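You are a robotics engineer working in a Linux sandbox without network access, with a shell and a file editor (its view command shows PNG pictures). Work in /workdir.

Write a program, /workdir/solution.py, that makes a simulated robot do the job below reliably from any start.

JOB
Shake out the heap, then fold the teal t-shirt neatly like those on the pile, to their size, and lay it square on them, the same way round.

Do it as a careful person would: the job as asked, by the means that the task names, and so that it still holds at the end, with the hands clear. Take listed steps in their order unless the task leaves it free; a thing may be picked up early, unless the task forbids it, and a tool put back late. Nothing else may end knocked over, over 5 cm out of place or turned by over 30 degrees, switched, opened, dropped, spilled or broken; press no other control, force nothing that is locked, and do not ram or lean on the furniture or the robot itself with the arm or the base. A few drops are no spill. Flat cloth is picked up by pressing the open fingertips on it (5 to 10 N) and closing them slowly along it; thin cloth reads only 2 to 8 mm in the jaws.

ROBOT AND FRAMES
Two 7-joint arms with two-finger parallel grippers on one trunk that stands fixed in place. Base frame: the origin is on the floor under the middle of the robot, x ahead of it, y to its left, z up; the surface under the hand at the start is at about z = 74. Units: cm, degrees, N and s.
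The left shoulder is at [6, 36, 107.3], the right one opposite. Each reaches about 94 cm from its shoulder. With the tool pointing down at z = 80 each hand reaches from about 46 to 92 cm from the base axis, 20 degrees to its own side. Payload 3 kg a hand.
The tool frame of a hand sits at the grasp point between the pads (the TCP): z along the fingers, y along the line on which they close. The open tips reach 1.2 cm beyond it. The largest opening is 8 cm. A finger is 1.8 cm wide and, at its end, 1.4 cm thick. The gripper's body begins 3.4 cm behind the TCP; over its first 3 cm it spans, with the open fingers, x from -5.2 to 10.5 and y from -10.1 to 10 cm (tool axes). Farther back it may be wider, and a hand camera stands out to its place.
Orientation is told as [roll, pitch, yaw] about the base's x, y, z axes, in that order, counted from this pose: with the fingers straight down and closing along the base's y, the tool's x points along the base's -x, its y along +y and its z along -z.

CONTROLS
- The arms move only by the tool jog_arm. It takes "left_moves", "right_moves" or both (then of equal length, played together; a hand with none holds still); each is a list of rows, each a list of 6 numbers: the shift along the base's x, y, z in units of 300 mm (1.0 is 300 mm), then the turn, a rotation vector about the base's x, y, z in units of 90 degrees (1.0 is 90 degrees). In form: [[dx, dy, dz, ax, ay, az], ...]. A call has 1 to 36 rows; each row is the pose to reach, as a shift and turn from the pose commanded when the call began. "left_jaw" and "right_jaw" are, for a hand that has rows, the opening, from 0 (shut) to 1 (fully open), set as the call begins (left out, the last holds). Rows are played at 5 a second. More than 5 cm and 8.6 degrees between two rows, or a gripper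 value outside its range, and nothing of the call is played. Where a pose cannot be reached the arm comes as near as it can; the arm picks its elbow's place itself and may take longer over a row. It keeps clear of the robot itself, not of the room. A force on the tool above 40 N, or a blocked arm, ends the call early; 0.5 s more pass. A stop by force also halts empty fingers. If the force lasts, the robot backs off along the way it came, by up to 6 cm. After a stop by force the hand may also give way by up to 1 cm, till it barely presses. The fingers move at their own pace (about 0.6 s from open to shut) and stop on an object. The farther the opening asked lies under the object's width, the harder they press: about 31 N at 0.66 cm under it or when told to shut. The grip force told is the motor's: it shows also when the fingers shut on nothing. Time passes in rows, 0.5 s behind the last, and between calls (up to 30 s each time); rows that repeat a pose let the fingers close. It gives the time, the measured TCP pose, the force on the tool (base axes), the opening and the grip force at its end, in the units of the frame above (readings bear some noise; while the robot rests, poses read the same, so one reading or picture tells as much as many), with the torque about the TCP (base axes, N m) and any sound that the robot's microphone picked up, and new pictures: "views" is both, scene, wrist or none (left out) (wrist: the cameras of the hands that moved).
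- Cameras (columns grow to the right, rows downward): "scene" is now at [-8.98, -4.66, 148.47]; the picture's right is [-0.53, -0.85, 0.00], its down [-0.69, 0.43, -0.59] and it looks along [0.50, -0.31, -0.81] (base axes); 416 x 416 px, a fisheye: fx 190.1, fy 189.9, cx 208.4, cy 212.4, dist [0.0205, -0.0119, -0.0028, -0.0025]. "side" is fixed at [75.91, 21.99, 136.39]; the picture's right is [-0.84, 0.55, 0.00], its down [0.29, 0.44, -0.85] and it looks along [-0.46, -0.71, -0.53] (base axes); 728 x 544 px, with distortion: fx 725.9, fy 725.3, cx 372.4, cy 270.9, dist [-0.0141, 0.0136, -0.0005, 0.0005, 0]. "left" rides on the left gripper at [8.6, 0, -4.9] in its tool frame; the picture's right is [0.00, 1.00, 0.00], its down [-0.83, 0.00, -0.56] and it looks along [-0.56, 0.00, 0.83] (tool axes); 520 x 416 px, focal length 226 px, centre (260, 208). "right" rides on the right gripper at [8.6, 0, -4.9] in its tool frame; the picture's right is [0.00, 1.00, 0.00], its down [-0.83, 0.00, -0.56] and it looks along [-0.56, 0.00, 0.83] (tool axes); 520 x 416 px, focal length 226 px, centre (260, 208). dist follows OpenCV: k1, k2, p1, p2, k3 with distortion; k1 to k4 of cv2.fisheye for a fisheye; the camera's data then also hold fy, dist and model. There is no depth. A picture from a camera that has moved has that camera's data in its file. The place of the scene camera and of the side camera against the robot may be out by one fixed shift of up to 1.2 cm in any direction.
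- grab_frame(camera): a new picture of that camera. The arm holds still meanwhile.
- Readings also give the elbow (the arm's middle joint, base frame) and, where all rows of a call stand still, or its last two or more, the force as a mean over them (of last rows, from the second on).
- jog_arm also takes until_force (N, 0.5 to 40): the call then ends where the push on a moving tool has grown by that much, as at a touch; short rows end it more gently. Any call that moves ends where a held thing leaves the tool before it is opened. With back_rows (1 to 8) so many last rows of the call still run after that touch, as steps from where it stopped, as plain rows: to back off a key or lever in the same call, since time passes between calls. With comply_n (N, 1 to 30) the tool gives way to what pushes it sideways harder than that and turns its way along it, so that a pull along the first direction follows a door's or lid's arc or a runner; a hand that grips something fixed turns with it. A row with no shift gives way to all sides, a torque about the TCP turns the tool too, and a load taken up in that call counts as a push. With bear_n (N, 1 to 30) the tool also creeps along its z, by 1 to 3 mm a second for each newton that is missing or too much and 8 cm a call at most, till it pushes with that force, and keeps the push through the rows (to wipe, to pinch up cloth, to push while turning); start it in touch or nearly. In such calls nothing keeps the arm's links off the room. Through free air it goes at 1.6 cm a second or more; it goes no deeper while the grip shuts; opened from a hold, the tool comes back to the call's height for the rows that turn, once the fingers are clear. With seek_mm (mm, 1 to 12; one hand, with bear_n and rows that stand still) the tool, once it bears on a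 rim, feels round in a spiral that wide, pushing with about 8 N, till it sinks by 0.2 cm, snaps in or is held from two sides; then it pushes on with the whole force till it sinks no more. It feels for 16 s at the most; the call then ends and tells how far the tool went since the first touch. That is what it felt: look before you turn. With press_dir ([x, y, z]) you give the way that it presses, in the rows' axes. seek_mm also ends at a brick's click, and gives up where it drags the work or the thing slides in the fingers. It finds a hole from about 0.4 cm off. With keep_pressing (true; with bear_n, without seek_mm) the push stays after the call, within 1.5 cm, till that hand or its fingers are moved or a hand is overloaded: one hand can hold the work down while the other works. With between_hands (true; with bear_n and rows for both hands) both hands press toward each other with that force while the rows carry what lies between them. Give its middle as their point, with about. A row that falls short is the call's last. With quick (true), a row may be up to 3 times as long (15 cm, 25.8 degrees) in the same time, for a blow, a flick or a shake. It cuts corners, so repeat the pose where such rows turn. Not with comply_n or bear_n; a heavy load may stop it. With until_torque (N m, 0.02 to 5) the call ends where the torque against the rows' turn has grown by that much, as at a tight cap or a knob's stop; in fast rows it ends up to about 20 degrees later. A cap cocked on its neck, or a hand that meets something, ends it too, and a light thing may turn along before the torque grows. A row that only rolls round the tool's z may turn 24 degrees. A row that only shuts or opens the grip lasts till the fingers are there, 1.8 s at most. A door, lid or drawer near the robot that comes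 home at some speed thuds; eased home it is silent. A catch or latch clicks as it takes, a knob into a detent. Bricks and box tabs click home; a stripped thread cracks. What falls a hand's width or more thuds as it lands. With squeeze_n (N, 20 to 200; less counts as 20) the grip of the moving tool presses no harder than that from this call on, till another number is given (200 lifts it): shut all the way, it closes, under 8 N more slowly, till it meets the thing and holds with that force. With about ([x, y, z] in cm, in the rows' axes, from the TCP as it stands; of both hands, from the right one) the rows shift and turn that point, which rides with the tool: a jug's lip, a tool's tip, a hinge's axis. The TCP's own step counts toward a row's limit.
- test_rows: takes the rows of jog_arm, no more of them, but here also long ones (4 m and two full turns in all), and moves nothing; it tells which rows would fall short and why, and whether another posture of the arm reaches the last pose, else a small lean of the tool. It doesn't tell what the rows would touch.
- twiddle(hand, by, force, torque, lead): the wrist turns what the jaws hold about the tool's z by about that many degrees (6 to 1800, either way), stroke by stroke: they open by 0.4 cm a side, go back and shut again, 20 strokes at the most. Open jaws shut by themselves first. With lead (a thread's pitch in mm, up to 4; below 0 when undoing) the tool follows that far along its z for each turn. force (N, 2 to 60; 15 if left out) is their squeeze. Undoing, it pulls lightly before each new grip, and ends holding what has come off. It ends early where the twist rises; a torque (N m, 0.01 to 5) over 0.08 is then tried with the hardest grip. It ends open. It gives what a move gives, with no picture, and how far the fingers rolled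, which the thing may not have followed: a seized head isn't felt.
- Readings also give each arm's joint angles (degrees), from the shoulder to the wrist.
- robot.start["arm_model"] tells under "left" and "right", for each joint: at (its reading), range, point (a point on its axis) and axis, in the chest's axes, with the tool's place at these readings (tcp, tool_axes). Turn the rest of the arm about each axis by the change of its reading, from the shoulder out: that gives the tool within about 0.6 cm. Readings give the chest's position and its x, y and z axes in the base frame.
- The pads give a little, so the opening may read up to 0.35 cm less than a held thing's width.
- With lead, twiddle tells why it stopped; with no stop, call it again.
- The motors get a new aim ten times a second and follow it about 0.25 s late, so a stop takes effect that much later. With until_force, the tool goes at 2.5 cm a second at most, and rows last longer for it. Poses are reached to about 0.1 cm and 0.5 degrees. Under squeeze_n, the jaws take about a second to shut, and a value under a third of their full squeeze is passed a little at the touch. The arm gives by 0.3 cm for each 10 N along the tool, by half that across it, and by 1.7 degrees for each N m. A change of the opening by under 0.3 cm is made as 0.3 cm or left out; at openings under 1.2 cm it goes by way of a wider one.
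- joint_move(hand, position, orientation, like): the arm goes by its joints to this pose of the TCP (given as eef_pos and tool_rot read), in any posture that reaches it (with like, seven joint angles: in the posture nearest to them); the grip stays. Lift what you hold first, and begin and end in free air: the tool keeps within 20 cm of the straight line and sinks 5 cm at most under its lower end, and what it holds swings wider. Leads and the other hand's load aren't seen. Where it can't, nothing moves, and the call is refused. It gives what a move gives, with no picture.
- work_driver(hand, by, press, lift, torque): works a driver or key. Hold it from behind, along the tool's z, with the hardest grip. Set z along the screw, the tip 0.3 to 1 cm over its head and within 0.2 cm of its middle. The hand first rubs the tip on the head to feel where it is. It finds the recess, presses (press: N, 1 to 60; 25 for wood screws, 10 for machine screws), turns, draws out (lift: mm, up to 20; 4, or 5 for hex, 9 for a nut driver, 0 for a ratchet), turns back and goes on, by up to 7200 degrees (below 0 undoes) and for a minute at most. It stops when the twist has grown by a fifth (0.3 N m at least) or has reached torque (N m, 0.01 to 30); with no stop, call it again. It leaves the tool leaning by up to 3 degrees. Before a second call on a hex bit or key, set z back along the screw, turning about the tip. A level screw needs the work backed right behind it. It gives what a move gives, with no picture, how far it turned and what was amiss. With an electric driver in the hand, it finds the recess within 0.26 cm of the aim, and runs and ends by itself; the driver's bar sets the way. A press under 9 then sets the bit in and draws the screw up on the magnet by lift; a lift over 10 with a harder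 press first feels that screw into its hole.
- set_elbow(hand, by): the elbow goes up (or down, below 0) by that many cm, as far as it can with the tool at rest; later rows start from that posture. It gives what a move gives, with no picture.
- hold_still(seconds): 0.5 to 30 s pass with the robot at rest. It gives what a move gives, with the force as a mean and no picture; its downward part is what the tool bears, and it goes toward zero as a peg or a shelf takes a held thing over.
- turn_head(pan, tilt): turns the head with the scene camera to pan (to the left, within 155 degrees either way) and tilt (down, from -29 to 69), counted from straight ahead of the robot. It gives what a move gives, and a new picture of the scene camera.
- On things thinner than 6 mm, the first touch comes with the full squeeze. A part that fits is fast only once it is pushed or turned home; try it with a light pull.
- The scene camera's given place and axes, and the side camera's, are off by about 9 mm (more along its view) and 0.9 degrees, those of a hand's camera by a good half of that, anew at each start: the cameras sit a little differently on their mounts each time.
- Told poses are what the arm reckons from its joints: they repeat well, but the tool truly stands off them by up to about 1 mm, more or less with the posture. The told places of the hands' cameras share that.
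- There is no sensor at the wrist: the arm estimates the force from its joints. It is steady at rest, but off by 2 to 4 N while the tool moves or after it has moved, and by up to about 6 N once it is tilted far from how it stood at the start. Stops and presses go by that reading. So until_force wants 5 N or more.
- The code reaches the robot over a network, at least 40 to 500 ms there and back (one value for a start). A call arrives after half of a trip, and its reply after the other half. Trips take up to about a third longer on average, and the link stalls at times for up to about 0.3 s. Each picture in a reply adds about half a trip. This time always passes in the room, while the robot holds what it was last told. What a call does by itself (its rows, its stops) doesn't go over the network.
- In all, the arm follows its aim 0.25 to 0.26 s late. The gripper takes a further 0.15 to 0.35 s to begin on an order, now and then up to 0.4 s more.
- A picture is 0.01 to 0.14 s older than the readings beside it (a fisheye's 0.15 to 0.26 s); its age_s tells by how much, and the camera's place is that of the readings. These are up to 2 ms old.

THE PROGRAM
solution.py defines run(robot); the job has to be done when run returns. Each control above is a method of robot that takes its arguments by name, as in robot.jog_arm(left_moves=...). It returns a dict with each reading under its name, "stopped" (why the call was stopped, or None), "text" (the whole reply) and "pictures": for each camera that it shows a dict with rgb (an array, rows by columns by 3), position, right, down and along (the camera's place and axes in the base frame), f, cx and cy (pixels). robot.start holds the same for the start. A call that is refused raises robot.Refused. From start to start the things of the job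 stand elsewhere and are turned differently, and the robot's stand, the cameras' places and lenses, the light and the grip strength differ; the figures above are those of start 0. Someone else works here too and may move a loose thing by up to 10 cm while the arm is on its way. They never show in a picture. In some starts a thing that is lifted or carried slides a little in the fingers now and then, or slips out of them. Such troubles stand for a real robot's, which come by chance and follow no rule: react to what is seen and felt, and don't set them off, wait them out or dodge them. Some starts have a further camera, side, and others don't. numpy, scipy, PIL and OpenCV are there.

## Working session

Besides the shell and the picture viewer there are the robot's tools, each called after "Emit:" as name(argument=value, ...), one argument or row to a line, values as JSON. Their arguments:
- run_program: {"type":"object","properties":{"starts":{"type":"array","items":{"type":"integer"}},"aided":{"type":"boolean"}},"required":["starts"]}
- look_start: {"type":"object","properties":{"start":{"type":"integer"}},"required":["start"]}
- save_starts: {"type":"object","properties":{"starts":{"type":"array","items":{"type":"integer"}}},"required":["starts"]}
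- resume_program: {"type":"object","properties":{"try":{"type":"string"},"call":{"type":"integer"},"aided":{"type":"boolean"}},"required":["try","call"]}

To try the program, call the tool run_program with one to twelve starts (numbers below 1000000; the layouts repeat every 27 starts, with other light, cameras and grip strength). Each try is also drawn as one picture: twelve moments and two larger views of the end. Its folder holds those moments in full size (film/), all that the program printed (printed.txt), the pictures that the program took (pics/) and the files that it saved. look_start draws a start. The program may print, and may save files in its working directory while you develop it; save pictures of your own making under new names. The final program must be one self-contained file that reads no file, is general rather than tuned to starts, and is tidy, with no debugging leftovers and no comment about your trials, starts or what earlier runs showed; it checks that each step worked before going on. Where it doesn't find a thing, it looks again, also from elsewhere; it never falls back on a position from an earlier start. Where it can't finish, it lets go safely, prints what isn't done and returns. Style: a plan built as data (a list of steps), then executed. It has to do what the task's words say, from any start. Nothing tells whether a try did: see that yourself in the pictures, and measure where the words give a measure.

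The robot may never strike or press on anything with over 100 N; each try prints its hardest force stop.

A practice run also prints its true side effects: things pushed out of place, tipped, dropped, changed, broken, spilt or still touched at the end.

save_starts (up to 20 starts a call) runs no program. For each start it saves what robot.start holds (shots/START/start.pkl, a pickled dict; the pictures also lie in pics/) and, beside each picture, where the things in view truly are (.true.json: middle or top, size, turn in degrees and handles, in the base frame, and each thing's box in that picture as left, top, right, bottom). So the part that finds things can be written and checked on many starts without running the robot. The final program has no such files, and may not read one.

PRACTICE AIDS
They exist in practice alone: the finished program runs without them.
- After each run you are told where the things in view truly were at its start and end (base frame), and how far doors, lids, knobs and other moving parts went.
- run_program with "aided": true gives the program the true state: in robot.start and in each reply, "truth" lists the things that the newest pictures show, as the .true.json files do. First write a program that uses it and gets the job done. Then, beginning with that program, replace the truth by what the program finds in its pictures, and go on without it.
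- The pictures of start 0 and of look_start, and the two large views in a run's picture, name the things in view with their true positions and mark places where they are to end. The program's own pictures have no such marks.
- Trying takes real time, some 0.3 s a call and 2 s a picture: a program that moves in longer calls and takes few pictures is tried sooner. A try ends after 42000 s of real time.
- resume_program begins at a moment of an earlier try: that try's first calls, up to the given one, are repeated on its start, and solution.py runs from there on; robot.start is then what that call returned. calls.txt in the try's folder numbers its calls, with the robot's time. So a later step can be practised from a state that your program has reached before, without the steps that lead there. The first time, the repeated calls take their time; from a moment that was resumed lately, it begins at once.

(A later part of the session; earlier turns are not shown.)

View /tmp/m2.png

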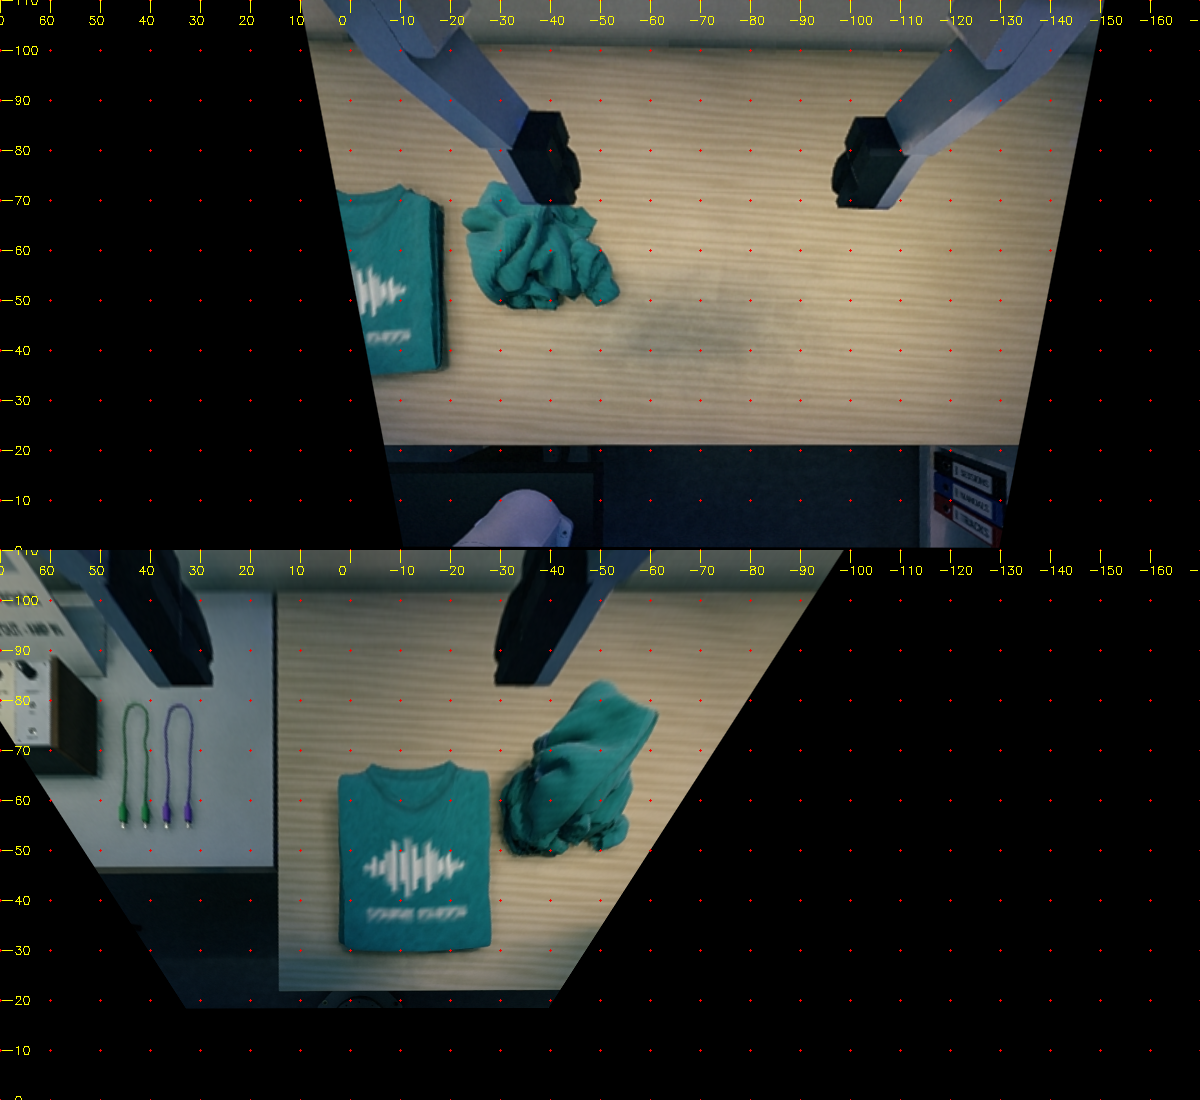

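Emit:
run_program(
  starts=[0,1,2,3,4,5,6,7,8,13,10,11],
  aided=true,
)

```text
start 0: the program ran to its end; ended at 20 s after 13 calls; force stops 1, the hardest at 40 N; side effects: none; picture: runs/005_start0/film.png
truly, at the start (base frame, cm): teal t-shirt middle [58.0, -39.7, 78.4], its own corners (two of the hem, then the upper outer ends) [[48.6, -40.5, 74.4], [59.1, -37.9, 74.2], [50.0, -52.3, 75.2], [51.1, -33.8, 74.1]], the middle of its top edge [68.9, -42.9, 74.5], 12% lying open; folded teal t-shirt middle [53.8, -6.5, 76.9], turned -87.0 degrees; folded teal t-shirt middle [55.4, -5.8, 74.9], turned -90.0 degrees
truly, at the end (base frame, cm): teal t-shirt middle [58.0, -39.7, 78.4], its own corners (two of the hem, then the upper outer ends) [[48.6, -40.5, 74.4], [59.1, -37.9, 74.2], [50.0, -52.3, 75.2], [51.1, -33.8, 74.1]], the middle of its top edge [68.9, -42.9, 74.5], 12% lying open; folded teal t-shirt middle [53.8, -6.5, 76.9], turned -87.0 degrees; folded teal t-shirt middle [55.4, -5.8, 74.9], turned -90.0 degrees
ist_force: [1.2, 1.3, 1.2]
left_mean force: [1.18, 1.24, 1.12]
left_torque: [-0.37, 0.08, 0.1]
left_opening: 7.99
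left_grasp_force: 0.1
left_joint angles: [36.0, 20.1, 4.8, 82.6, 11.2, 92.8, 39.6]
left_elbow: [20.7, 24.5, 134.11]
right_eef_pos: [45.02, -75.03, 75.25]
right_tool_rot: [-0.1, 0.0, 0.1]
right_wrist_force: [-2.6, 1.7, 10.0]
right_mean force: [-1.67, 0.82, 6.19]
right_torque: [0.06, 0.08, -0.08]
right_opening: 0.0
right_grasp_force: 24.4
right_joint angles: [-37.0, 34.9, -6.8, 123.9, 10.5, 21.8, -52.4]
right_elbow: [25.19, -51.72, 128.61]
right joints allow a turn about the tool's z of: [200.0, -200.0]
chest position: [-0.02, 0.02, 107.3]
chest axes: [[1.0, 0.0, 0.0002], [0.0, 1.0, -0.0003], [-0.0002, 0.0003, 1.0]]
head pan, tilt: [-32.1, 54.1]
#5 jog_arm t=8.1 wall=2.1 stop=None | l [49.75, -6.5, 112.01] [0.1, 20.0, -0.1] F[1.3, 1.2, 1.0] o7.99 | r [45.02, -75.03, 75.25] [-0.1, 0.0, 0.1] F[-2.9, 1.8, 10.4] o0.0
#6 jog_arm t=9.5 wall=3.2 stop=None | l [49.8, -6.56, 111.98] [0.1, 20.1, -0.1] F[0.9, 1.1, 0.6] o7.99 | r [44.97, -74.93, 84.5] [0.0, 0.0, 0.0] F[1.1, -1.0, -0.5] o0.0
#7 jog_arm t=11.2 wall=3.0 stop=None | l [49.79, -6.54, 111.99] [0.1, 20.1, -0.1] F[0.8, 1.2, 0.6] o7.99 | r [44.99, -74.95, 84.53] [0.0, 0.0, 0.0] F[0.7, -1.0, -0.3] o7.96
#8 jog_arm t=12.8 wall=3.0 stop=None | l [49.79, -6.54, 111.99] [0.1, 20.1, -0.1] F[0.7, 1.2, 0.6] o7.99 | r [44.99, -74.95, 84.53] [0.0, 0.0, 0.0] F[0.6, -1.0, -0.3] o0.0
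#9 jog_arm t=14.4 wall=2.7 stop=None | l [49.78, -6.54, 112.0] [0.1, 20.1, -0.1] F[0.3, 1.1, 0.8] o7.99 | r [45.0, -75.0, 90.01] [0.0, 0.1, 0.1] F[1.3, 0.5, -0.5] o7.99
#10 jog_arm t=15.9 wall=3.5 stop=None | l [49.76, -6.51, 112.02] [0.1, 20.0, -0.1] F[0.1, 0.9, 0.2] o7.99 | r [45.03, -75.03, 76.53] [-0.1, 0.1, 0.0] F[0.0, -0.1, 0.5] o7.99
#11 jog_arm t=16.8 wall=1.5 stop=None | l [49.77, -6.53, 112.01] [0.1, 20.0, -0.1] F[0.7, 1.0, 0.4] o7.99 | r [44.94, -75.04, 75.24] [-0.1, 0.0, 0.1] F[-1.2, -2.0, 6.6] o7.99
#12 jog_arm t=18.4 wall=3.0 stop=stopped in row 1 (right hand): the force on the tool passed its limit at 40 N (the readings are from after the stop); the commanded pose is now the measured one | l [49.81, -6.54, 111.99] [0.1, 20.1, -0.1] F[0.4, 0.6, 0.2] o7.99 | r [45.06, -75.08, 75.24] [-0.2, 0.0, 0.1] F[0.5, -2.1, 0.8] o5.81
#13 jog_arm t=19.5 wall=2.3 stop=None | l [49.81, -6.56, 111.98] [0.1, 20.1, -0.1] F[0.4, 1.0, 0.6] o7.99 | r [45.01, -74.99, 79.92] [-0.2, 0.0, 0.1] F[0.2, -1.1, -1.4] o7.51
end wall 1798525240.91841

start 1: the program ran to its end; ended at 11 s after 5 calls; force stops 1, the hardest at 40 N; side effects: none; picture: runs/005_start1/film.png
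truly, at the start (base frame, cm): teal t-shirt middle [58.0, -39.7, 78.4], its own corners (two of the hem, then the upper outer ends) [[48.6, -40.5, 74.4], [59.1, -37.9, 74.2], [50.0, -52.3, 75.2], [51.1, -33.8, 74.1]], the middle of its top edge [68.9, -42.9, 74.5], 12% lying open; folded teal t-shirt middle [43.2, -10.6, 76.9], turned -89.0 degrees; folded teal t-shirt middle [44.9, -10.1, 74.9], turned -91.0 degrees
truly, at the end (base frame, cm): teal t-shirt middle [58.0, -39.7, 78.4], its own corners (two of the hem, then the upper outer ends) [[48.6, -40.5, 74.4], [59.1, -37.9, 74.2], [50.0, -52.3, 75.2], [51.1, -33.8, 74.1]], the middle of its top edge [68.9, -42.9, 74.5], 12% lying open; folded teal t-shirt middle [43.2, -10.6, 76.9], turned -89.0 degrees; folded teal t-shirt middle [44.9, -10.1, 74.9], turned -91.0 degrees
start 1 wall 1798525204.2698143 1569 /workdir/runs/005_start1 2
#1 jog_arm t=3.0 wall=7.7 stop=None | l [39.25, -10.69, 111.98] [0.1, 19.9, -0.3] F[-0.6, -0.9, 0.1] o8.0 | r [44.91, -75.05, 84.94] [0.1, 0.1, -0.1] F[-0.1, 1.7, 0.8] o8.0
#2 jog_arm t=5.5 wall=4.4 stop=None | l [43.1, -10.53, 80.54] [-0.2, 0.4, 0.0] F[-0.9, -0.1, 0.6] o8.0 | r [44.91, -75.01, 84.99] [0.0, -0.1, -0.1] F[0.4, 2.3, 1.7] o8.0
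#3 jog_arm t=7.1 wall=4.6 stop=stopped in row 3 (left hand): the force on the tool passed its limit at 40 N (the readings are from after the stop); the commanded pose is now the measured one | l [43.22, -10.59, 78.98] [0.0, 0.2, 0.0] F[-0.5, -0.3, 2.0] o8.0 | r [44.93, -75.02, 84.98] [0.0, -0.1, -0.1] F[0.0, 2.0, 1.7] o8.0
#4 jog_arm t=9.2 wall=9.7 stop=None | l [43.2, -10.6, 78.89] [0.0, 0.1, 0.1] F[-0.7, 0.3, 4.4] o0.0 | r [44.92, -75.01, 84.99] [0.0, -0.1, -0.1] F[0.0, 1.8, 1.7] o8.0
t: 9.2
left_eef_pos: [43.2, -10.6, 78.89]
left_tool_rot: [0.0, 0.1, 0.1]
left_wrist_force: [-0.7, 0.3, 4.4]
left_mean force: [-0.76, 0.27, 3.79]
left_torque: [0.15, 0.16, 0.08]
left_opening: 0.0
left_grasp_force: 16.6
left_joint angles: [46.2, 34.3, 5.0, 115.9, -5.5, 30.1, 55.1]
left_elbow: [22.51, 17.7, 128.82]
right_eef_pos: [44.92, -75.01, 84.99]
right_tool_rot: [0.0, -0.1, -0.1]
right_wrist_force: [0.0, 1.8, 1.7]
right_mean force: [-0.05, 1.97, 1.7]
right_torque: [-0.22, -0.03, 0.01]
right_opening: 8.0
right_grasp_force: 0.1
right_joint angles: [-20.4, 23.0, -23.9, 126.7, 16.8, 33.3, -56.6]
right_elbow: [22.91, -45.79, 133.51]
left joints allow a turn about the tool's z of: [300.0, -100.0]
chest position: [-0.01, 0.0, 107.31]
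chest axes: [[1.0, 0.0, 0.0001], [0.0, 1.0, 0.0], [-0.0001, 0.0, 1.0]]
head pan, tilt: [-37.3, 48.1]
stops so far: 1, the hardest at 40 N
#5 jog_arm t=10.5 wall=6.2 stop=None | l [43.2, -10.57, 89.79] [0.1, 0.1, 0.0] F[-0.3, -0.9, 0.5] o0.0 | r [44.94, -75.02, 84.97] [0.0, 0.0, -0.1] F[0.0, 2.4, 1.7] o8.0
end wall 1798525236.8584151

start 2: the program ran to its end; ended at 11 s after 4 calls; force stops 0; side effects: none; picture: runs/005_start2/film.png
truly, at the start (base frame, cm): teal t-shirt middle [58.0, -39.7, 78.4], its own corners (two of the hem, then the upper outer ends) [[48.6, -40.5, 74.4], [59.1, -37.9, 74.2], [50.0, -52.3, 75.2], [51.1, -33.8, 74.1]], the middle of its top edge [68.9, -42.9, 74.5], 12% lying open; folded teal t-shirt middle [47.5, -12.5, 76.9], turned -89.0 degrees; folded teal t-shirt middle [49.2, -12.0, 74.9], turned -92.0 degrees
truly, at the end (base frame, cm): teal t-shirt middle [58.0, -39.8, 78.4], its own corners (two of the hem, then the upper outer ends) [[48.6, -40.5, 74.4], [59.1, -37.8, 74.2], [50.0, -52.3, 75.2], [51.1, -33.8, 74.1]], the middle of its top edge [69.0, -42.9, 74.5], 12% lying open; folded teal t-shirt middle [49.1, -14.8, 74.9], turned -91.0 degrees; folded teal t-shirt middle [47.3, -16.8, 76.9], turned -89.0 degrees; purple patch plug middle [56.5, 31.4, 74.6], turned 90.0 degrees; purple patch plug middle [56.5, 35.6, 74.6], turned 90.0 degrees; green patch plug middle [56.5, 39.8, 74.6], turned 90.0 degrees; purple patch lead middle [69.3, 33.5, 74.2]
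start 2 wall 1798525203.8600726 1565 /workdir/runs/005_start2 2
#1 jog_arm t=2.0 wall=5.5 stop=None | l [43.51, -12.46, 112.01] [-0.1, 20.0, -0.2] F[1.4, -0.5, -0.1] o8.0 | r [44.97, -75.0, 84.96] [0.1, 0.1, 0.1] F[0.3, -0.8, 1.1] o8.0
#2 jog_arm t=4.9 wall=5.1 stop=None | l [47.51, 7.48, 78.32] [-0.1, 0.0, 0.4] F[0.3, -0.6, 0.0] o0.0 | r [44.97, -74.99, 84.99] [-0.1, -0.1, 0.0] F[0.6, -0.9, 0.6] o8.0
#3 jog_arm t=9.1 wall=31.3 stop=None | l [47.45, -1.48, 78.32] [0.0, 0.0, 0.4] F[0.1, 2.2, -0.1] o0.0 | r [44.99, -74.98, 84.98] [-0.1, -0.1, 0.0] F[1.3, -0.8, 1.2] o8.0
#4 jog_arm t=10.6 wall=10.3 stop=None | l [47.53, 7.41, 89.92] [-0.2, 0.0, 0.4] F[1.0, -1.9, -0.2] o0.0 | r [45.0, -74.98, 84.96] [0.0, 0.0, 0.0] F[0.3, -1.3, 0.4] o8.0
end wall 1798525256.0247962

start 3: the program ran to its end; ended at 9 s after 7 calls; force stops 0; side effects: none; picture: runs/005_start3/film.png
truly, at the start (base frame, cm): teal t-shirt middle [58.0, -39.7, 78.4], its own corners (two of the hem, then the upper outer ends) [[48.6, -40.5, 74.4], [59.1, -37.9, 74.2], [50.0, -52.3, 75.2], [51.1, -33.8, 74.1]], the middle of its top edge [68.9, -42.9, 74.5], 12% lying open; folded teal t-shirt middle [55.4, -7.1, 76.9], turned -95.0 degrees; folded teal t-shirt middle [57.1, -7.4, 74.9], turned -97.0 degrees
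truly, at the end (base frame, cm): teal t-shirt middle [58.0, -39.7, 78.4], its own corners (two of the hem, then the upper outer ends) [[48.6, -40.5, 74.4], [59.1, -37.9, 74.2], [50.0, -52.3, 75.2], [51.1, -33.8, 74.1]], the middle of its top edge [68.9, -42.9, 74.5], 12% lying open; folded teal t-shirt middle [55.4, -7.1, 76.9], turned -95.0 degrees; folded teal t-shirt middle [57.1, -7.4, 74.9], turned -97.0 degrees
start 3 wall 1798525164.6371028 1494 /workdir/runs/005_start3 2
#1 jog_arm t=2.0 wall=5.8 stop=None | l [51.35, -7.07, 111.98] [-0.2, 20.0, -0.2] F[0.8, 2.7, 0.8] o8.01 | r [44.99, -75.1, 85.02] [0.1, 0.1, 0.1] F[1.6, 1.2, 2.8] o8.01
#2 jog_arm t=3.4 wall=2.9 stop=None | l [51.4, -7.17, 111.98] [-0.1, 20.0, -0.2] F[0.7, 1.1, 0.7] o8.01 | r [44.91, -74.98, 130.02] [-0.1, -0.2, 0.0] F[-0.1, 1.0, 1.3] o8.01
#3 jog_arm t=4.8 wall=2.8 stop=None | l [51.41, -7.06, 111.99] [-0.1, 20.0, -0.2] F[-1.5, 2.6, 1.3] o8.01 | r [45.03, -74.92, 130.15] [0.7, 0.0, 0.0] F[-0.4, 2.0, 3.1] o8.01
#4 jog_arm t=7.9 wall=7.7 stop=None | l [51.39, -7.12, 112.04] [-0.1, 20.0, -0.2] F[-1.9, 2.5, 1.1] o8.01 | r [42.03, -0.24, 179.85] [-10.3, -90.0, 54.7] F[-0.8, -0.4, -1.4] o8.01
#5 turn_head t=9.3 wall=3.5 stop=None | l [51.37, -7.11, 112.04] [-0.1, 20.0, -0.2] F[-2.0, 2.5, 1.3] o8.01 | r [42.02, -0.22, 179.86] [-4.2, -90.0, 48.7] F[-0.1, -0.4, -1.2] o8.01
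#6 grab_frame t=9.3 wall=0.8 stop=None | l [51.37, -7.11, 112.04] [-0.1, 20.0, -0.2] F[-2.0, 2.5, 1.3] o8.01 | r [42.02, -0.22, 179.86] [-4.2, -90.0, 48.7] F[-0.1, -0.4, -1.2] o8.01
#7 grab_frame t=9.3 wall=0.9 stop=None | l [51.37, -7.11, 112.04] [-0.1, 20.0, -0.2] F[-2.0, 2.5, 1.3] o8.01 | r [42.02, -0.22, 179.86] [-4.2, -90.0, 48.7] F[-0.1, -0.4, -1.2] o8.01
end wall 1798525188.9116056

start 4: the program ran to its end; ended at 18 s after 13 calls; force stops 1, the hardest at 75 N; side effects: none; picture: runs/005_start4/film.png
truly, at the start (base frame, cm): teal t-shirt middle [58.0, -39.7, 78.4], its own corners (two of the hem, then the upper outer ends) [[48.6, -40.5, 74.4], [59.1, -37.9, 74.2], [50.0, -52.3, 75.2], [51.1, -33.8, 74.1]], the middle of its top edge [68.9, -42.9, 74.5], 12% lying open; folded teal t-shirt middle [48.2, -10.5, 76.9], turned -100.0 degrees; folded teal t-shirt middle [49.7, -10.3, 74.9], turned -103.0 degrees
truly, at the end (base frame, cm): teal t-shirt middle [58.0, -39.7, 78.4], its own corners (two of the hem, then the upper outer ends) [[48.6, -40.5, 74.4], [59.1, -37.9, 74.2], [50.0, -52.3, 75.2], [51.1, -33.8, 74.1]], the middle of its top edge [68.9, -42.9, 74.5], 12% lying open; folded teal t-shirt middle [48.2, -10.5, 76.9], turned -100.0 degrees; folded teal t-shirt middle [49.7, -10.3, 74.9], turned -103.0 degrees
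, 0.1]
left_wrist_force: [1.2, 0.0, 1.1]
left_mean force: [1.16, 0.05, 1.07]
left_torque: [-0.05, 0.03, 0.04]
left_opening: 8.0
left_grasp_force: 0.0
left_joint angles: [34.5, 17.3, 13.4, 87.5, 10.6, 89.3, 46.4]
left_elbow: [18.99, 24.8, 135.1]
right_eef_pos: [44.98, -74.92, 75.25]
right_tool_rot: [0.0, 0.0, 0.1]
right_wrist_force: [-2.1, 2.0, 9.3]
right_mean force: [-1.01, 0.71, 5.27]
right_torque: [0.11, 0.05, 0.08]
right_opening: 0.0
right_grasp_force: 26.6
right_joint angles: [-35.7, 34.9, -8.0, 124.0, 12.3, 21.8, -53.7]
right_elbow: [25.41, -51.41, 128.59]
right joints allow a turn about the tool's z of: [200.0, -200.0]
chest position: [-0.02, 0.02, 107.29]
chest axes: [[1.0, 0.0, 0.0002], [0.0, 1.0, -0.0003], [-0.0002, 0.0003, 1.0]]
head pan, tilt: [-28.0, 27.2]
#5 jog_arm t=7.8 wall=2.3 stop=None | l [44.17, -10.5, 112.01] [0.0, 19.9, 0.1] F[1.2, 0.1, 1.0] o8.0 | r [44.98, -74.92, 75.25] [0.0, 0.0, 0.1] F[-2.0, 1.6, 9.0] o0.0
#6 jog_arm t=9.0 wall=3.0 stop=None | l [44.19, -10.55, 111.99] [0.1, 20.0, 0.1] F[0.9, 0.7, 1.0] o8.0 | r [44.96, -75.08, 84.56] [0.0, 0.0, 0.0] F[-1.0, -0.5, 0.4] o0.0
#7 jog_arm t=10.3 wall=2.3 stop=None | l [44.19, -10.52, 112.0] [0.1, 19.9, 0.1] F[1.0, 1.1, 1.1] o8.0 | r [44.99, -75.08, 84.61] [0.0, 0.0, 0.0] F[-2.3, -0.3, 0.7] o7.95
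#8 jog_arm t=11.7 wall=2.2 stop=None | l [44.19, -10.52, 112.0] [0.1, 19.9, 0.1] F[0.9, 1.2, 1.1] o8.0 | r [44.99, -75.08, 84.61] [0.0, 0.0, 0.0] F[-2.3, -0.3, 0.7] o0.0
#9 jog_arm t=13.4 wall=3.0 stop=None | l [44.18, -10.52, 112.0] [0.1, 19.9, 0.1] F[-1.0, 1.5, 0.5] o8.0 | r [45.12, -75.03, 89.92] [-0.1, -0.1, 0.1] F[-0.4, -0.3, 0.1] o7.97
#10 jog_arm t=14.6 wall=2.7 stop=None | l [44.17, -10.5, 112.03] [0.0, 19.9, 0.1] F[0.2, 0.7, 0.0] o8.0 | r [44.96, -75.01, 76.6] [-0.1, -0.1, 0.0] F[0.1, 0.2, 1.4] o7.97
#11 jog_arm t=15.6 wall=1.9 stop=stopped in row 1 (right hand): the force on the tool passed its limit at 75 N (the readings are from after the stop); the commanded pose is now the measured one | l [44.19, -10.52, 112.0] [0.1, 19.9, 0.1] F[0.2, 0.0, 0.1] o8.0 | r [44.94, -74.94, 75.25] [0.0, -0.1, 0.1] F[-0.7, 2.3, 1.1] o7.97
#12 jog_arm t=16.9 wall=3.0 stop=None | l [44.16, -10.49, 112.02] [0.0, 19.9, 0.1] F[-0.4, 0.4, 0.5] o8.0 | r [45.03, -74.98, 75.25] [0.0, 0.0, 0.1] F[-1.4, 2.1, 9.6] o0.0
#13 jog_arm t=18.0 wall=2.3 stop=None | l [44.17, -10.52, 112.0] [0.1, 19.9, 0.0] F[-0.7, 0.6, 0.8] o8.0 | r [44.91, -75.0, 79.61] [0.0, 0.0, 0.0] F[0.4, -0.5, 0.4] o0.0
end wall 1798525198.697803

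start 5: the program ran to its end; ended at 12 s after 5 calls; force stops 0; side effects: none; picture: runs/005_start5/film.png
truly, at the start (base frame, cm): teal t-shirt middle [58.0, -39.7, 78.4], its own corners (two of the hem, then the upper outer ends) [[48.6, -40.5, 74.4], [59.1, -37.9, 74.2], [50.0, -52.3, 75.2], [51.1, -33.8, 74.1]], the middle of its top edge [68.9, -42.9, 74.5], 12% lying open; folded teal t-shirt middle [48.9, -7.8, 76.9], turned -88.0 degrees; folded teal t-shirt middle [50.5, -7.1, 74.9], turned -90.0 degrees; purple patch plug middle [56.5, 31.4, 74.6], turned 90.0 degrees
truly, at the end (base frame, cm): teal t-shirt middle [58.0, -39.7, 78.4], its own corners (two of the hem, then the upper outer ends) [[48.6, -40.5, 74.4], [59.1, -37.9, 74.2], [50.0, -52.3, 75.2], [51.1, -33.8, 74.1]], the middle of its top edge [68.9, -42.9, 74.5], 12% lying open; folded teal t-shirt middle [48.9, -7.8, 76.9], turned -88.0 degrees; folded teal t-shirt middle [50.5, -7.1, 74.9], turned -90.0 degrees; purple patch plug middle [56.5, 31.4, 74.6], turned 90.0 degrees
start 5 wall 1798525164.3077648 1476 /workdir/runs/005_start5 2
#1 jog_arm t=2.1 wall=5.9 stop=None | l [44.86, -7.85, 111.97] [0.0, 19.8, -0.3] F[1.0, 0.4, -0.1] o7.99 | r [44.96, -75.02, 84.91] [0.1, 0.1, 0.0] F[-0.9, -0.2, -2.3] o7.99
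#2 jog_arm t=5.3 wall=5.9 stop=None | l [48.96, -7.8, 80.57] [-0.1, 0.4, 0.1] F[0.0, -0.1, 0.3] o7.99 | r [44.97, -75.0, 84.94] [0.0, 0.0, 0.0] F[0.9, -0.3, -2.3] o7.99
#3 jog_arm t=7.1 wall=4.2 stop=stopped in row 3 (left hand): the force on the tool changed by as much as was asked; the commanded pose now lies on the row's line, as far along as the tool got | l [48.95, -7.76, 79.1] [-0.1, 0.3, 0.1] F[-0.6, -0.6, -0.1] o7.99 | r [44.95, -75.0, 84.95] [0.0, 0.0, 0.0] F[0.5, -0.8, -0.8] o7.99
#4 jog_arm t=9.2 wall=8.2 stop=None | l [48.99, -7.75, 78.95] [-0.1, 0.2, 0.2] F[-0.9, -0.6, 3.1] o0.0 | r [44.96, -74.99, 84.96] [0.0, 0.0, 0.0] F[0.7, -0.8, -1.0] o7.99
t: 9.2
left_eef_pos: [48.99, -7.75, 78.95]
left_tool_rot: [-0.1, 0.2, 0.2]
left_wrist_force: [-0.9, -0.6, 3.1]
left_mean force: [-1.14, -0.43, 2.12]
left_torque: [0.29, -0.11, 0.22]
left_opening: 0.0
left_grasp_force: 21.0
left_joint angles: [40.8, 36.3, 4.6, 112.0, -4.8, 32.0, 48.7]
left_elbow: [24.69, 18.9, 127.89]
right_eef_pos: [44.96, -74.99, 84.96]
right_tool_rot: [0.0, 0.0, 0.0]
right_wrist_force: [0.7, -0.8, -1.0]
right_mean force: [0.62, -0.86, -0.93]
right_torque: [0.23, 0.1, 0.04]
right_opening: 7.99
right_grasp_force: 0.0
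right_joint angles: [-39.7, 21.0, -5.2, 127.1, 3.5, 32.0, -47.5]
right_elbow: [20.11, -48.69, 133.91]
left joints allow a turn about the tool's z of: [290.0, -110.0]
chest position: [0.01, 0.0, 107.32]
chest axes: [[1.0, 0.0, 0.0001], [0.0, 1.0, 0.0], [-0.0001, 0.0, 1.0]]
head pan, tilt: [-28.8, 40.4]
#5 jog_arm t=10.9 wall=7.7 stop=None | l [48.82, -7.76, 89.87] [-0.2, 0.2, 0.2] F[0.0, 0.6, -0.5] o0.0 | r [44.98, -74.99, 84.94] [0.0, 0.0, 0.0] F[0.4, -0.4, -0.8] o7.99
end wall 1798525196.2268097

start 6: the program ran to its end; ended at 11 s after 4 calls; force stops 0; side effects: none; picture: runs/005_start6/film.png
truly, at the start (base frame, cm): teal t-shirt middle [58.0, -39.7, 78.4], its own corners (two of the hem, then the upper outer ends) [[48.6, -40.5, 74.4], [59.1, -37.9, 74.2], [50.0, -52.3, 75.2], [51.1, -33.8, 74.1]], the middle of its top edge [68.9, -42.9, 74.5], 12% lying open; folded teal t-shirt middle [52.6, -7.5, 76.9], turned -88.0 degrees; folded teal t-shirt middle [54.3, -6.9, 74.9], turned -91.0 degrees
truly, at the end (base frame, cm): teal t-shirt middle [58.0, -39.7, 78.4], its own corners (two of the hem, then the upper outer ends) [[48.6, -40.5, 74.4], [59.1, -37.9, 74.2], [50.0, -52.3, 75.2], [51.1, -33.8, 74.1]], the middle of its top edge [68.9, -42.9, 74.5], 12% lying open; purple patch plug middle [56.5, 31.4, 74.6], turned 90.0 degrees; folded teal t-shirt middle [54.2, -9.6, 74.9], turned -91.0 degrees; folded teal t-shirt middle [52.4, -11.8, 76.9], turned -89.0 degrees; purple patch plug middle [56.5, 35.6, 74.6], turned 90.0 degrees; purple patch lead middle [69.3, 33.5, 74.2]; green patch plug middle [56.5, 39.8, 74.6], turned 90.0 degrees
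start 6 wall 1798525199.4041953 1524 /workdir/runs/005_start6 2
#1 jog_arm t=2.2 wall=6.4 stop=None | l [48.57, -7.46, 112.05] [0.2, 19.8, 0.0] F[0.0, 0.1, -1.4] o8.01 | r [44.88, -75.03, 85.0] [0.2, 0.1, 0.2] F[0.0, -0.2, -1.6] o8.01
#2 jog_arm t=4.9 wall=5.3 stop=None | l [52.57, 12.46, 78.23] [-0.3, 0.3, 0.1] F[-2.4, -0.6, 0.3] o0.0 | r [44.92, -75.02, 84.98] [0.0, 0.1, 0.2] F[1.7, -0.2, -2.2] o8.01
#3 jog_arm t=9.0 wall=10.7 stop=None | l [52.6, 3.51, 78.36] [-0.3, 0.2, 0.1] F[-1.1, 1.1, 0.5] o0.0 | r [44.94, -74.99, 84.96] [0.1, 0.1, 0.2] F[1.4, 1.0, -2.2] o8.01
#4 jog_arm t=10.4 wall=4.8 stop=None | l [52.63, 12.53, 89.88] [-0.3, 0.2, 0.1] F[-1.2, -0.9, 0.2] o0.0 | r [44.95, -75.0, 84.95] [0.1, 0.1, 0.2] F[-0.8, 1.1, -3.3] o8.01
end wall 1798525226.6174417

start 7: the program ran to its end; ended at 10 s after 7 calls; force stops 0; side effects: none; picture: runs/005_start7/film.png
truly, at the start (base frame, cm): teal t-shirt middle [58.0, -39.7, 78.4], its own corners (two of the hem, then the upper outer ends) [[48.6, -40.5, 74.4], [59.1, -37.9, 74.2], [50.0, -52.3, 75.2], [51.1, -33.8, 74.1]], the middle of its top edge [68.9, -42.9, 74.5], 12% lying open; folded teal t-shirt middle [55.7, -12.6, 76.9], turned -82.0 degrees; folded teal t-shirt middle [57.1, -11.2, 74.9], turned -85.0 degrees
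truly, at the end (base frame, cm): teal t-shirt middle [58.0, -39.7, 78.4], its own corners (two of the hem, then the upper outer ends) [[48.6, -40.5, 74.4], [59.1, -37.9, 74.2], [50.0, -52.3, 75.2], [51.1, -33.8, 74.1]], the middle of its top edge [68.9, -42.9, 74.5], 12% lying open; folded teal t-shirt middle [55.7, -12.6, 76.9], turned -82.0 degrees; folded teal t-shirt middle [57.1, -11.2, 74.9], turned -85.0 degrees
start 7 wall 1798525197.803638 1509 /workdir/runs/005_start7 2
#1 jog_arm t=2.4 wall=7.0 stop=None | l [51.68, -12.63, 112.04] [-0.1, 20.0, 0.1] F[-0.1, -0.2, -1.5] o8.0 | r [44.91, -75.06, 85.06] [0.1, 0.0, 0.1] F[0.5, -0.1, 0.3] o8.0
#2 jog_arm t=3.8 wall=2.9 stop=None | l [51.73, -12.64, 112.02] [-0.1, 20.1, 0.1] F[-0.4, -0.9, -1.2] o8.0 | r [44.94, -75.01, 129.95] [-0.1, -0.2, 0.0] F[1.9, -0.2, 0.1] o8.0
#3 jog_arm t=5.2 wall=2.7 stop=None | l [51.62, -12.5, 112.01] [-0.1, 20.0, 0.0] F[-0.8, -0.9, -1.1] o8.0 | r [45.0, -74.74, 130.33] [0.6, 0.0, 0.4] F[1.0, 1.3, -0.8] o8.0
#4 jog_arm t=8.0 wall=6.4 stop=None | l [51.7, -12.61, 112.01] [-0.1, 20.1, 0.1] F[-0.4, 0.0, -1.0] o8.0 | r [41.96, -0.32, 179.73] [11.7, -89.6, 33.0] F[2.4, -2.8, 1.7] o8.0
#5 turn_head t=9.5 wall=3.3 stop=None | l [51.66, -12.63, 112.0] [-0.1, 20.1, 0.1] F[-0.5, -0.2, -0.9] o8.0 | r [41.95, -0.37, 179.78] [22.2, -89.8, 22.6] F[2.2, -2.5, 2.8] o8.0
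#6 grab_frame t=9.5 wall=0.6 stop=None | l [51.66, -12.63, 112.0] [-0.1, 20.1, 0.1] F[-0.5, -0.2, -0.9] o8.0 | r [41.95, -0.37, 179.78] [22.2, -89.8, 22.6] F[2.2, -2.5, 2.8] o8.0
#7 grab_frame t=9.5 wall=0.7 stop=None | l [51.66, -12.63, 112.0] [-0.1, 20.1, 0.1] F[-0.5, -0.2, -0.9] o8.0 | r [41.95, -0.37, 179.78] [22.2, -89.8, 22.6] F[2.2, -2.5, 2.8] o8.0
end wall 1798525221.495783

start 8: the program ran to its end; ended at 18 s after 13 calls; force stops 1, the hardest at 62 N; side effects: none; picture: runs/005_start8/film.png
truly, at the start (base frame, cm): teal t-shirt middle [58.0, -39.7, 78.4], its own corners (two of the hem, then the upper outer ends) [[48.6, -40.5, 74.4], [59.1, -37.9, 74.2], [50.0, -52.3, 75.2], [51.1, -33.8, 74.1]], the middle of its top edge [68.9, -42.9, 74.5], 12% lying open; folded teal t-shirt middle [54.0, -9.4, 76.9], turned -84.0 degrees; folded teal t-shirt middle [55.5, -8.2, 74.9], turned -87.0 degrees
truly, at the end (base frame, cm): teal t-shirt middle [58.0, -39.7, 78.4], its own corners (two of the hem, then the upper outer ends) [[48.6, -40.5, 74.4], [59.1, -37.9, 74.2], [50.0, -52.3, 75.2], [51.1, -33.8, 74.1]], the middle of its top edge [68.9, -42.9, 74.5], 12% lying open; folded teal t-shirt middle [54.0, -9.4, 76.9], turned -84.0 degrees; folded teal t-shirt middle [55.5, -8.2, 74.9], turned -87.0 degrees
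, -1.8, -0.5]
left_mean force: [1.62, -1.74, -0.78]
left_torque: [0.13, 0.2, 0.08]
left_opening: 8.01
left_grasp_force: 0.0
left_joint angles: [36.7, 24.4, 6.3, 76.3, 10.8, 94.0, 42.2]
left_elbow: [21.89, 23.01, 132.7]
right_eef_pos: [45.08, -74.99, 75.3]
right_tool_rot: [0.0, -0.1, 0.0]
right_wrist_force: [-1.8, 3.1, 7.9]
right_mean force: [-1.35, 2.37, 5.65]
right_torque: [-0.03, 0.03, 0.23]
right_opening: 0.0
right_grasp_force: 17.9
right_joint angles: [-21.8, 37.2, -20.3, 122.7, 30.1, 24.8, -65.9]
right_elbow: [28.41, -47.99, 127.8]
right joints allow a turn about the tool's z of: [210.0, -200.0]
chest position: [-0.02, 0.03, 107.3]
chest axes: [[1.0, 0.0, 0.0001], [0.0, 1.0, -0.0002], [-0.0001, 0.0002, 1.0]]
head pan, tilt: [-33.4, 54.9]
#5 jog_arm t=7.6 wall=2.0 stop=None | l [49.97, -9.39, 112.05] [-0.1, 19.9, 0.0] F[1.5, -1.7, -0.5] o8.01 | r [45.08, -74.99, 75.3] [0.0, -0.1, 0.0] F[-2.0, 2.9, 7.8] o0.0
#6 jog_arm t=8.7 wall=2.8 stop=None | l [50.01, -9.47, 112.0] [-0.1, 19.9, 0.0] F[2.9, 0.6, -1.0] o8.01 | r [44.97, -74.99, 84.61] [0.0, -0.1, 0.0] F[-1.3, 1.9, 0.5] o0.0
#7 jog_arm t=10.3 wall=2.4 stop=None | l [49.99, -9.45, 112.02] [-0.1, 19.9, 0.0] F[1.9, 1.0, -0.7] o8.01 | r [44.93, -74.96, 84.64] [0.0, -0.1, 0.0] F[-1.7, 0.9, 1.1] o8.01
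#8 jog_arm t=11.9 wall=3.0 stop=None | l [49.99, -9.45, 112.02] [-0.1, 19.9, 0.0] F[1.9, 1.0, -0.7] o8.01 | r [44.93, -74.96, 84.64] [0.0, -0.1, 0.0] F[-1.8, 1.0, 1.2] o0.0
#9 jog_arm t=13.3 wall=2.5 stop=None | l [49.99, -9.45, 112.02] [-0.1, 19.9, 0.0] F[1.7, 1.2, -0.6] o8.01 | r [45.0, -75.07, 90.02] [-0.1, -0.2, 0.0] F[0.1, 1.1, 0.3] o8.01
#10 jog_arm t=14.7 wall=3.5 stop=None | l [49.98, -9.43, 112.04] [-0.1, 19.8, 0.0] F[1.9, -0.3, -1.4] o8.01 | r [45.03, -74.95, 76.55] [0.0, 0.0, 0.1] F[0.1, 0.9, 1.2] o8.01
#11 jog_arm t=15.7 wall=2.0 stop=stopped in row 1 (right hand): the force on the tool passed its limit at 62 N (the readings are from after the stop); the commanded pose is now the measured one | l [50.0, -9.45, 112.01] [-0.1, 19.9, 0.0] F[1.6, -0.5, -1.1] o8.01 | r [45.02, -74.96, 75.31] [0.0, 0.0, 0.0] F[1.0, 1.3, -0.1] o8.01
#12 jog_arm t=17.0 wall=2.8 stop=None | l [49.97, -9.39, 112.04] [-0.1, 19.9, 0.0] F[2.1, -1.1, -3.0] o8.01 | r [45.03, -74.96, 75.29] [0.0, -0.1, -0.1] F[-2.6, 2.8, 10.2] o0.0
#13 jog_arm t=17.9 wall=2.1 stop=None | l [50.01, -9.47, 112.02] [-0.1, 19.9, 0.0] F[1.7, -1.3, -3.0] o8.01 | r [45.0, -75.0, 79.52] [0.1, 0.0, -0.1] F[-0.1, -0.2, -0.4] o0.0
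end wall 1798525202.4900126

start 13: the program ran to its end; ended at 10 s after 5 calls; force stops 0; side effects: none; picture: runs/005_start13/film.png
truly, at the start (base frame, cm): teal t-shirt middle [58.0, -39.7, 78.4], its own corners (two of the hem, then the upper outer ends) [[48.6, -40.5, 74.4], [59.1, -37.9, 74.2], [50.0, -52.3, 75.2], [51.1, -33.8, 74.1]], the middle of its top edge [68.9, -42.9, 74.5], 12% lying open; folded teal t-shirt middle [44.2, -8.2, 76.9], turned -93.0 degrees; folded teal t-shirt middle [45.9, -8.3, 74.9], turned -96.0 degrees; purple patch plug middle [56.5, 31.4, 74.6], turned 90.0 degrees
truly, at the end (base frame, cm): teal t-shirt middle [58.0, -39.7, 78.4], its own corners (two of the hem, then the upper outer ends) [[48.6, -40.5, 74.4], [59.1, -37.9, 74.2], [50.0, -52.3, 75.2], [51.1, -33.8, 74.1]], the middle of its top edge [68.9, -42.9, 74.5], 12% lying open; folded teal t-shirt middle [44.2, -8.3, 76.9], turned -93.0 degrees; folded teal t-shirt middle [45.9, -8.4, 74.9], turned -96.0 degrees; purple patch plug middle [56.5, 31.4, 74.6], turned 90.0 degrees
start 13 wall 1798525203.8325732 1562 /workdir/runs/005_start13 2
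#1 jog_arm t=2.6 wall=6.7 stop=None | l [40.18, -8.19, 112.0] [-0.2, 19.9, 0.1] F[2.7, -0.6, -0.1] o8.0 | r [44.9, -75.0, 85.0] [0.2, 0.1, 0.0] F[0.0, 0.3, -0.1] o8.0
#2 jog_arm t=5.0 wall=4.2 stop=None | l [44.27, -8.19, 80.49] [0.1, 0.3, 0.0] F[2.0, -0.8, 0.3] o8.0 | r [44.98, -74.99, 85.0] [0.0, 0.0, 0.0] F[-0.2, -0.9, -0.2] o8.0
#3 jog_arm t=6.9 wall=4.9 stop=stopped in row 4 (left hand): the force on the tool changed by as much as was asked; the commanded pose now lies on the row's line, as far along as the tool got | l [44.18, -8.25, 78.94] [0.0, 0.2, 0.0] F[1.2, 1.6, 3.2] o7.98 | r [44.96, -75.0, 85.01] [0.0, 0.0, 0.0] F[-0.9, -0.8, -0.4] o8.0
#4 jog_arm t=8.9 wall=8.9 stop=None | l [44.18, -8.22, 78.85] [0.0, 0.0, 0.1] F[1.1, 2.8, 5.8] o0.0 | r [44.96, -75.0, 85.01] [0.0, 0.0, 0.0] F[-0.8, -0.8, -0.5] o8.0
t: 8.9
left_eef_pos: [44.18, -8.22, 78.85]
left_tool_rot: [0.0, 0.0, 0.1]
left_wrist_force: [1.1, 2.8, 5.8]
left_mean force: [1.28, 2.3, 5.27]
left_torque: [-0.05, 0.23, -0.07]
left_opening: 0.0
left_grasp_force: 17.1
left_joint angles: [44.9, 32.9, 4.0, 118.6, -4.6, 28.6, 52.3]
left_elbow: [22.69, 18.6, 129.31]
right_eef_pos: [44.96, -75.0, 85.01]
right_tool_rot: [0.0, 0.0, 0.0]
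right_wrist_force: [-0.8, -0.8, -0.5]
right_mean force: [-0.88, -0.94, -0.5]
right_torque: [-0.17, -0.18, -0.1]
right_opening: 8.0
right_grasp_force: 0.1
right_joint angles: [-23.0, 22.6, -21.3, 126.7, 14.8, 33.0, -55.3]
right_elbow: [22.49, -46.3, 133.49]
left joints allow a turn about the tool's z of: [300.0, -110.0]
chest position: [-0.01, -0.01, 107.31]
chest axes: [[1.0, 0.0, 0.0001], [0.0, 1.0, 0.0], [-0.0001, 0.0, 1.0]]
head pan, tilt: [-25.9, 46.7]
#5 jog_arm t=10.2 wall=6.8 stop=None | l [44.19, -8.21, 89.77] [0.0, 0.1, 0.0] F[1.7, -0.7, -0.6] o0.0 | r [44.98, -75.0, 84.98] [0.0, 0.0, 0.0] F[-1.2, -1.0, -0.3] o8.0
end wall 1798525235.4255908

start 10: the program ran to its end; ended at 13 s after 4 calls; force stops 0; side effects: none; picture: runs/005_start10/film.png
truly, at the start (base frame, cm): teal t-shirt middle [58.0, -39.7, 78.4], its own corners (two of the hem, then the upper outer ends) [[48.6, -40.5, 74.4], [59.1, -37.9, 74.2], [50.0, -52.3, 75.2], [51.1, -33.8, 74.1]], the middle of its top edge [68.9, -42.9, 74.5], 12% lying open; folded teal t-shirt middle [56.2, -10.0, 76.9], turned -91.0 degrees; folded teal t-shirt middle [57.9, -9.8, 74.9], turned -94.0 degrees
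truly, at the end (base frame, cm): teal t-shirt middle [58.0, -39.7, 78.4], its own corners (two of the hem, then the upper outer ends) [[48.6, -40.5, 74.4], [59.1, -37.9, 74.2], [50.0, -52.3, 75.2], [51.1, -33.8, 74.1]], the middle of its top edge [68.9, -42.9, 74.5], 12% lying open; purple patch plug middle [56.5, 31.4, 74.6], turned 90.0 degrees; folded teal t-shirt middle [58.0, -12.3, 74.9], turned -93.0 degrees; folded teal t-shirt middle [56.3, -14.4, 76.9], turned -91.0 degrees; purple patch plug middle [56.5, 35.6, 74.6], turned 90.0 degrees; purple patch lead middle [69.3, 33.5, 74.2]; green patch plug middle [56.5, 39.8, 74.6], turned 90.0 degrees
start 10 wall 1798525164.6388314 1490 /workdir/runs/005_start10 2
#1 jog_arm t=2.8 wall=7.7 stop=None | l [52.17, -10.05, 112.04] [0.1, 20.0, -0.2] F[-0.9, -0.5, -1.6] o8.0 | r [44.96, -75.03, 84.93] [0.1, 0.1, 0.0] F[-0.2, -1.8, -2.3] o8.0
#2 jog_arm t=6.1 wall=5.9 stop=None | l [56.18, 10.03, 78.25] [-0.3, 0.0, 0.2] F[-0.4, 0.6, -0.1] o0.0 | r [44.96, -74.98, 84.97] [0.0, 0.0, 0.0] F[-0.4, -1.0, -0.5] o8.0
#3 jog_arm t=10.4 wall=13.0 stop=None | l [56.19, 0.99, 78.33] [-0.3, 0.0, 0.1] F[0.7, 0.2, -1.1] o0.0 | r [44.99, -74.97, 84.97] [0.0, 0.0, 0.0] F[-0.1, -0.8, -0.7] o8.0
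#4 jog_arm t=12.8 wall=7.9 stop=None | l [56.28, 9.88, 90.03] [-0.3, 0.0, 0.1] F[0.1, -0.6, -1.1] o0.0 | r [44.98, -74.97, 84.97] [0.0, 0.0, 0.0] F[-1.9, 0.2, -0.3] o8.0
end wall 1798525199.1307523

start 11: the program ran to its end; ended at 11 s after 7 calls; force stops 0; side effects: none; picture: runs/005_start11/film.png
truly, at the start (base frame, cm): teal t-shirt middle [58.0, -39.7, 78.4], its own corners (two of the hem, then the upper outer ends) [[48.6, -40.5, 74.4], [59.1, -37.9, 74.2], [50.0, -52.3, 75.2], [51.1, -33.8, 74.1]], the middle of its top edge [68.9, -42.9, 74.5], 12% lying open; folded teal t-shirt middle [47.9, -11.8, 76.9], turned -94.0 degrees; folded teal t-shirt middle [49.6, -12.0, 74.9], turned -96.0 degrees
truly, at the end (base frame, cm): teal t-shirt middle [58.0, -39.7, 78.4], its own corners (two of the hem, then the upper outer ends) [[48.6, -40.5, 74.4], [59.1, -37.9, 74.2], [50.0, -52.3, 75.2], [51.1, -33.8, 74.1]], the middle of its top edge [68.9, -42.9, 74.5], 12% lying open; folded teal t-shirt middle [47.9, -11.8, 76.9], turned -94.0 degrees; folded teal t-shirt middle [49.6, -12.0, 74.9], turned -96.0 degrees
start 11 wall 1798525164.682004 1486 /workdir/runs/005_start11 2
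#1 jog_arm t=2.8 wall=7.2 stop=None | l [43.85, -11.83, 112.09] [0.1, 19.8, 0.1] F[2.5, 1.3, -0.7] o8.01 | r [44.98, -75.0, 84.95] [0.2, 0.1, 0.1] F[-1.1, 0.0, 1.9] o8.01
#2 jog_arm t=4.4 wall=3.0 stop=None | l [43.89, -11.83, 112.0] [0.1, 19.9, 0.1] F[1.1, -1.7, 0.0] o8.01 | r [44.99, -75.11, 129.93] [0.0, -0.2, 0.1] F[-0.2, -0.2, 0.5] o8.01
#3 jog_arm t=5.8 wall=3.2 stop=None | l [43.89, -11.68, 112.15] [0.1, 19.8, 0.1] F[1.4, -1.0, -0.4] o8.01 | r [44.89, -74.65, 130.16] [0.9, 0.2, 0.1] F[-1.7, 2.2, 1.9] o8.01
#4 jog_arm t=9.2 wall=7.0 stop=None | l [43.91, -11.8, 112.05] [0.1, 19.9, 0.2] F[0.7, -0.9, -2.1] o8.01 | r [42.08, -0.27, 179.86] [-131.0, -90.0, 175.2] F[1.0, 2.5, 1.1] o8.01
#5 turn_head t=11.0 wall=4.2 stop=None | l [43.91, -11.8, 112.05] [0.1, 19.9, 0.2] F[0.5, -0.9, -2.0] o8.01 | r [42.08, -0.26, 179.86] [-129.0, -90.0, 173.2] F[0.9, 2.6, 1.2] o8.01
#6 grab_frame t=11.0 wall=1.0 stop=None | l [43.91, -11.8, 112.05] [0.1, 19.9, 0.2] F[0.5, -0.9, -2.0] o8.01 | r [42.08, -0.26, 179.86] [-129.0, -90.0, 173.2] F[0.9, 2.6, 1.2] o8.01
#7 grab_frame t=11.0 wall=0.9 stop=None | l [43.91, -11.8, 112.05] [0.1, 19.9, 0.2] F[0.5, -0.9, -2.0] o8.01 | r [42.08, -0.26, 179.86] [-129.0, -90.0, 173.2] F[0.9, 2.6, 1.2] o8.01
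end wall 1798525191.0769753
```

```bash
cd /workdir; grep -h -E '^(start|end wall)' runs/*/printed.txt; head -20 /tmp/load.txt
```

```text
start 0 wall 1798525202.0736742 1545 /workdir/runs/005_start0 2
end wall 1798525240.91841
start 1 wall 1798525204.2698143 1569 /workdir/runs/005_start1 2
end wall 1798525236.8584151
start 10 wall 1798525164.6388314 1490 /workdir/runs/005_start10 2
end wall 1798525199.1307523
start 11 wall 1798525164.682004 1486 /workdir/runs/005_start11 2
end wall 1798525191.0769753
start 13 wall 1798525203.8325732 1562 /workdir/runs/005_start13 2
end wall 1798525235.4255908
start 2 wall 1798525203.8600726 1565 /workdir/runs/005_start2 2
end wall 1798525256.0247962
start 3 wall 1798525164.6371028 1494 /workdir/runs/005_start3 2
end wall 1798525188.9116056
start 4 wall 1798525161.4327145 1454 /workdir/runs/005_start4 2
end wall 1798525198.697803
start 5 wall 1798525164.3077648 1476 /workdir/runs/005_start5 2
end wall 1798525196.2268097
start 6 wall 1798525199.4041953 1524 /workdir/runs/005_start6 2
end wall 1798525226.6174417
start 7 wall 1798525197.803638 1509 /workdir/runs/005_start7 2
end wall 1798525221.495783
start 8 wall 1798525163.9684541 1473 /workdir/runs/005_start8 2
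end wall 1798525202.4900126
0.09 0.03 0.01 4/131 1431
0.08 0.03 0.01 1/127 1439
0.06 0.03 0.01 2/127 1441
0.05 0.03 0.00 2/127 1443
0.05 0.02 0.00 1/127 1445
0.44 0.11 0.03 2/151 1495
0.45 0.12 0.04 1/150 1497
0.38 0.12 0.03 2/151 1500
0.32 0.11 0.03 6/144 1514
0.51 0.16 0.05 2/158 1582
0.43 0.15 0.05 2/151 1608
0.37 0.15 0.05 2/145 1610
0.31 0.14 0.05 1/138 1621
0.26 0.14 0.04 2/133 1641
0.30 0.15 0.05 1/128 1661
0.25 0.14 0.05 2/127 1672
```

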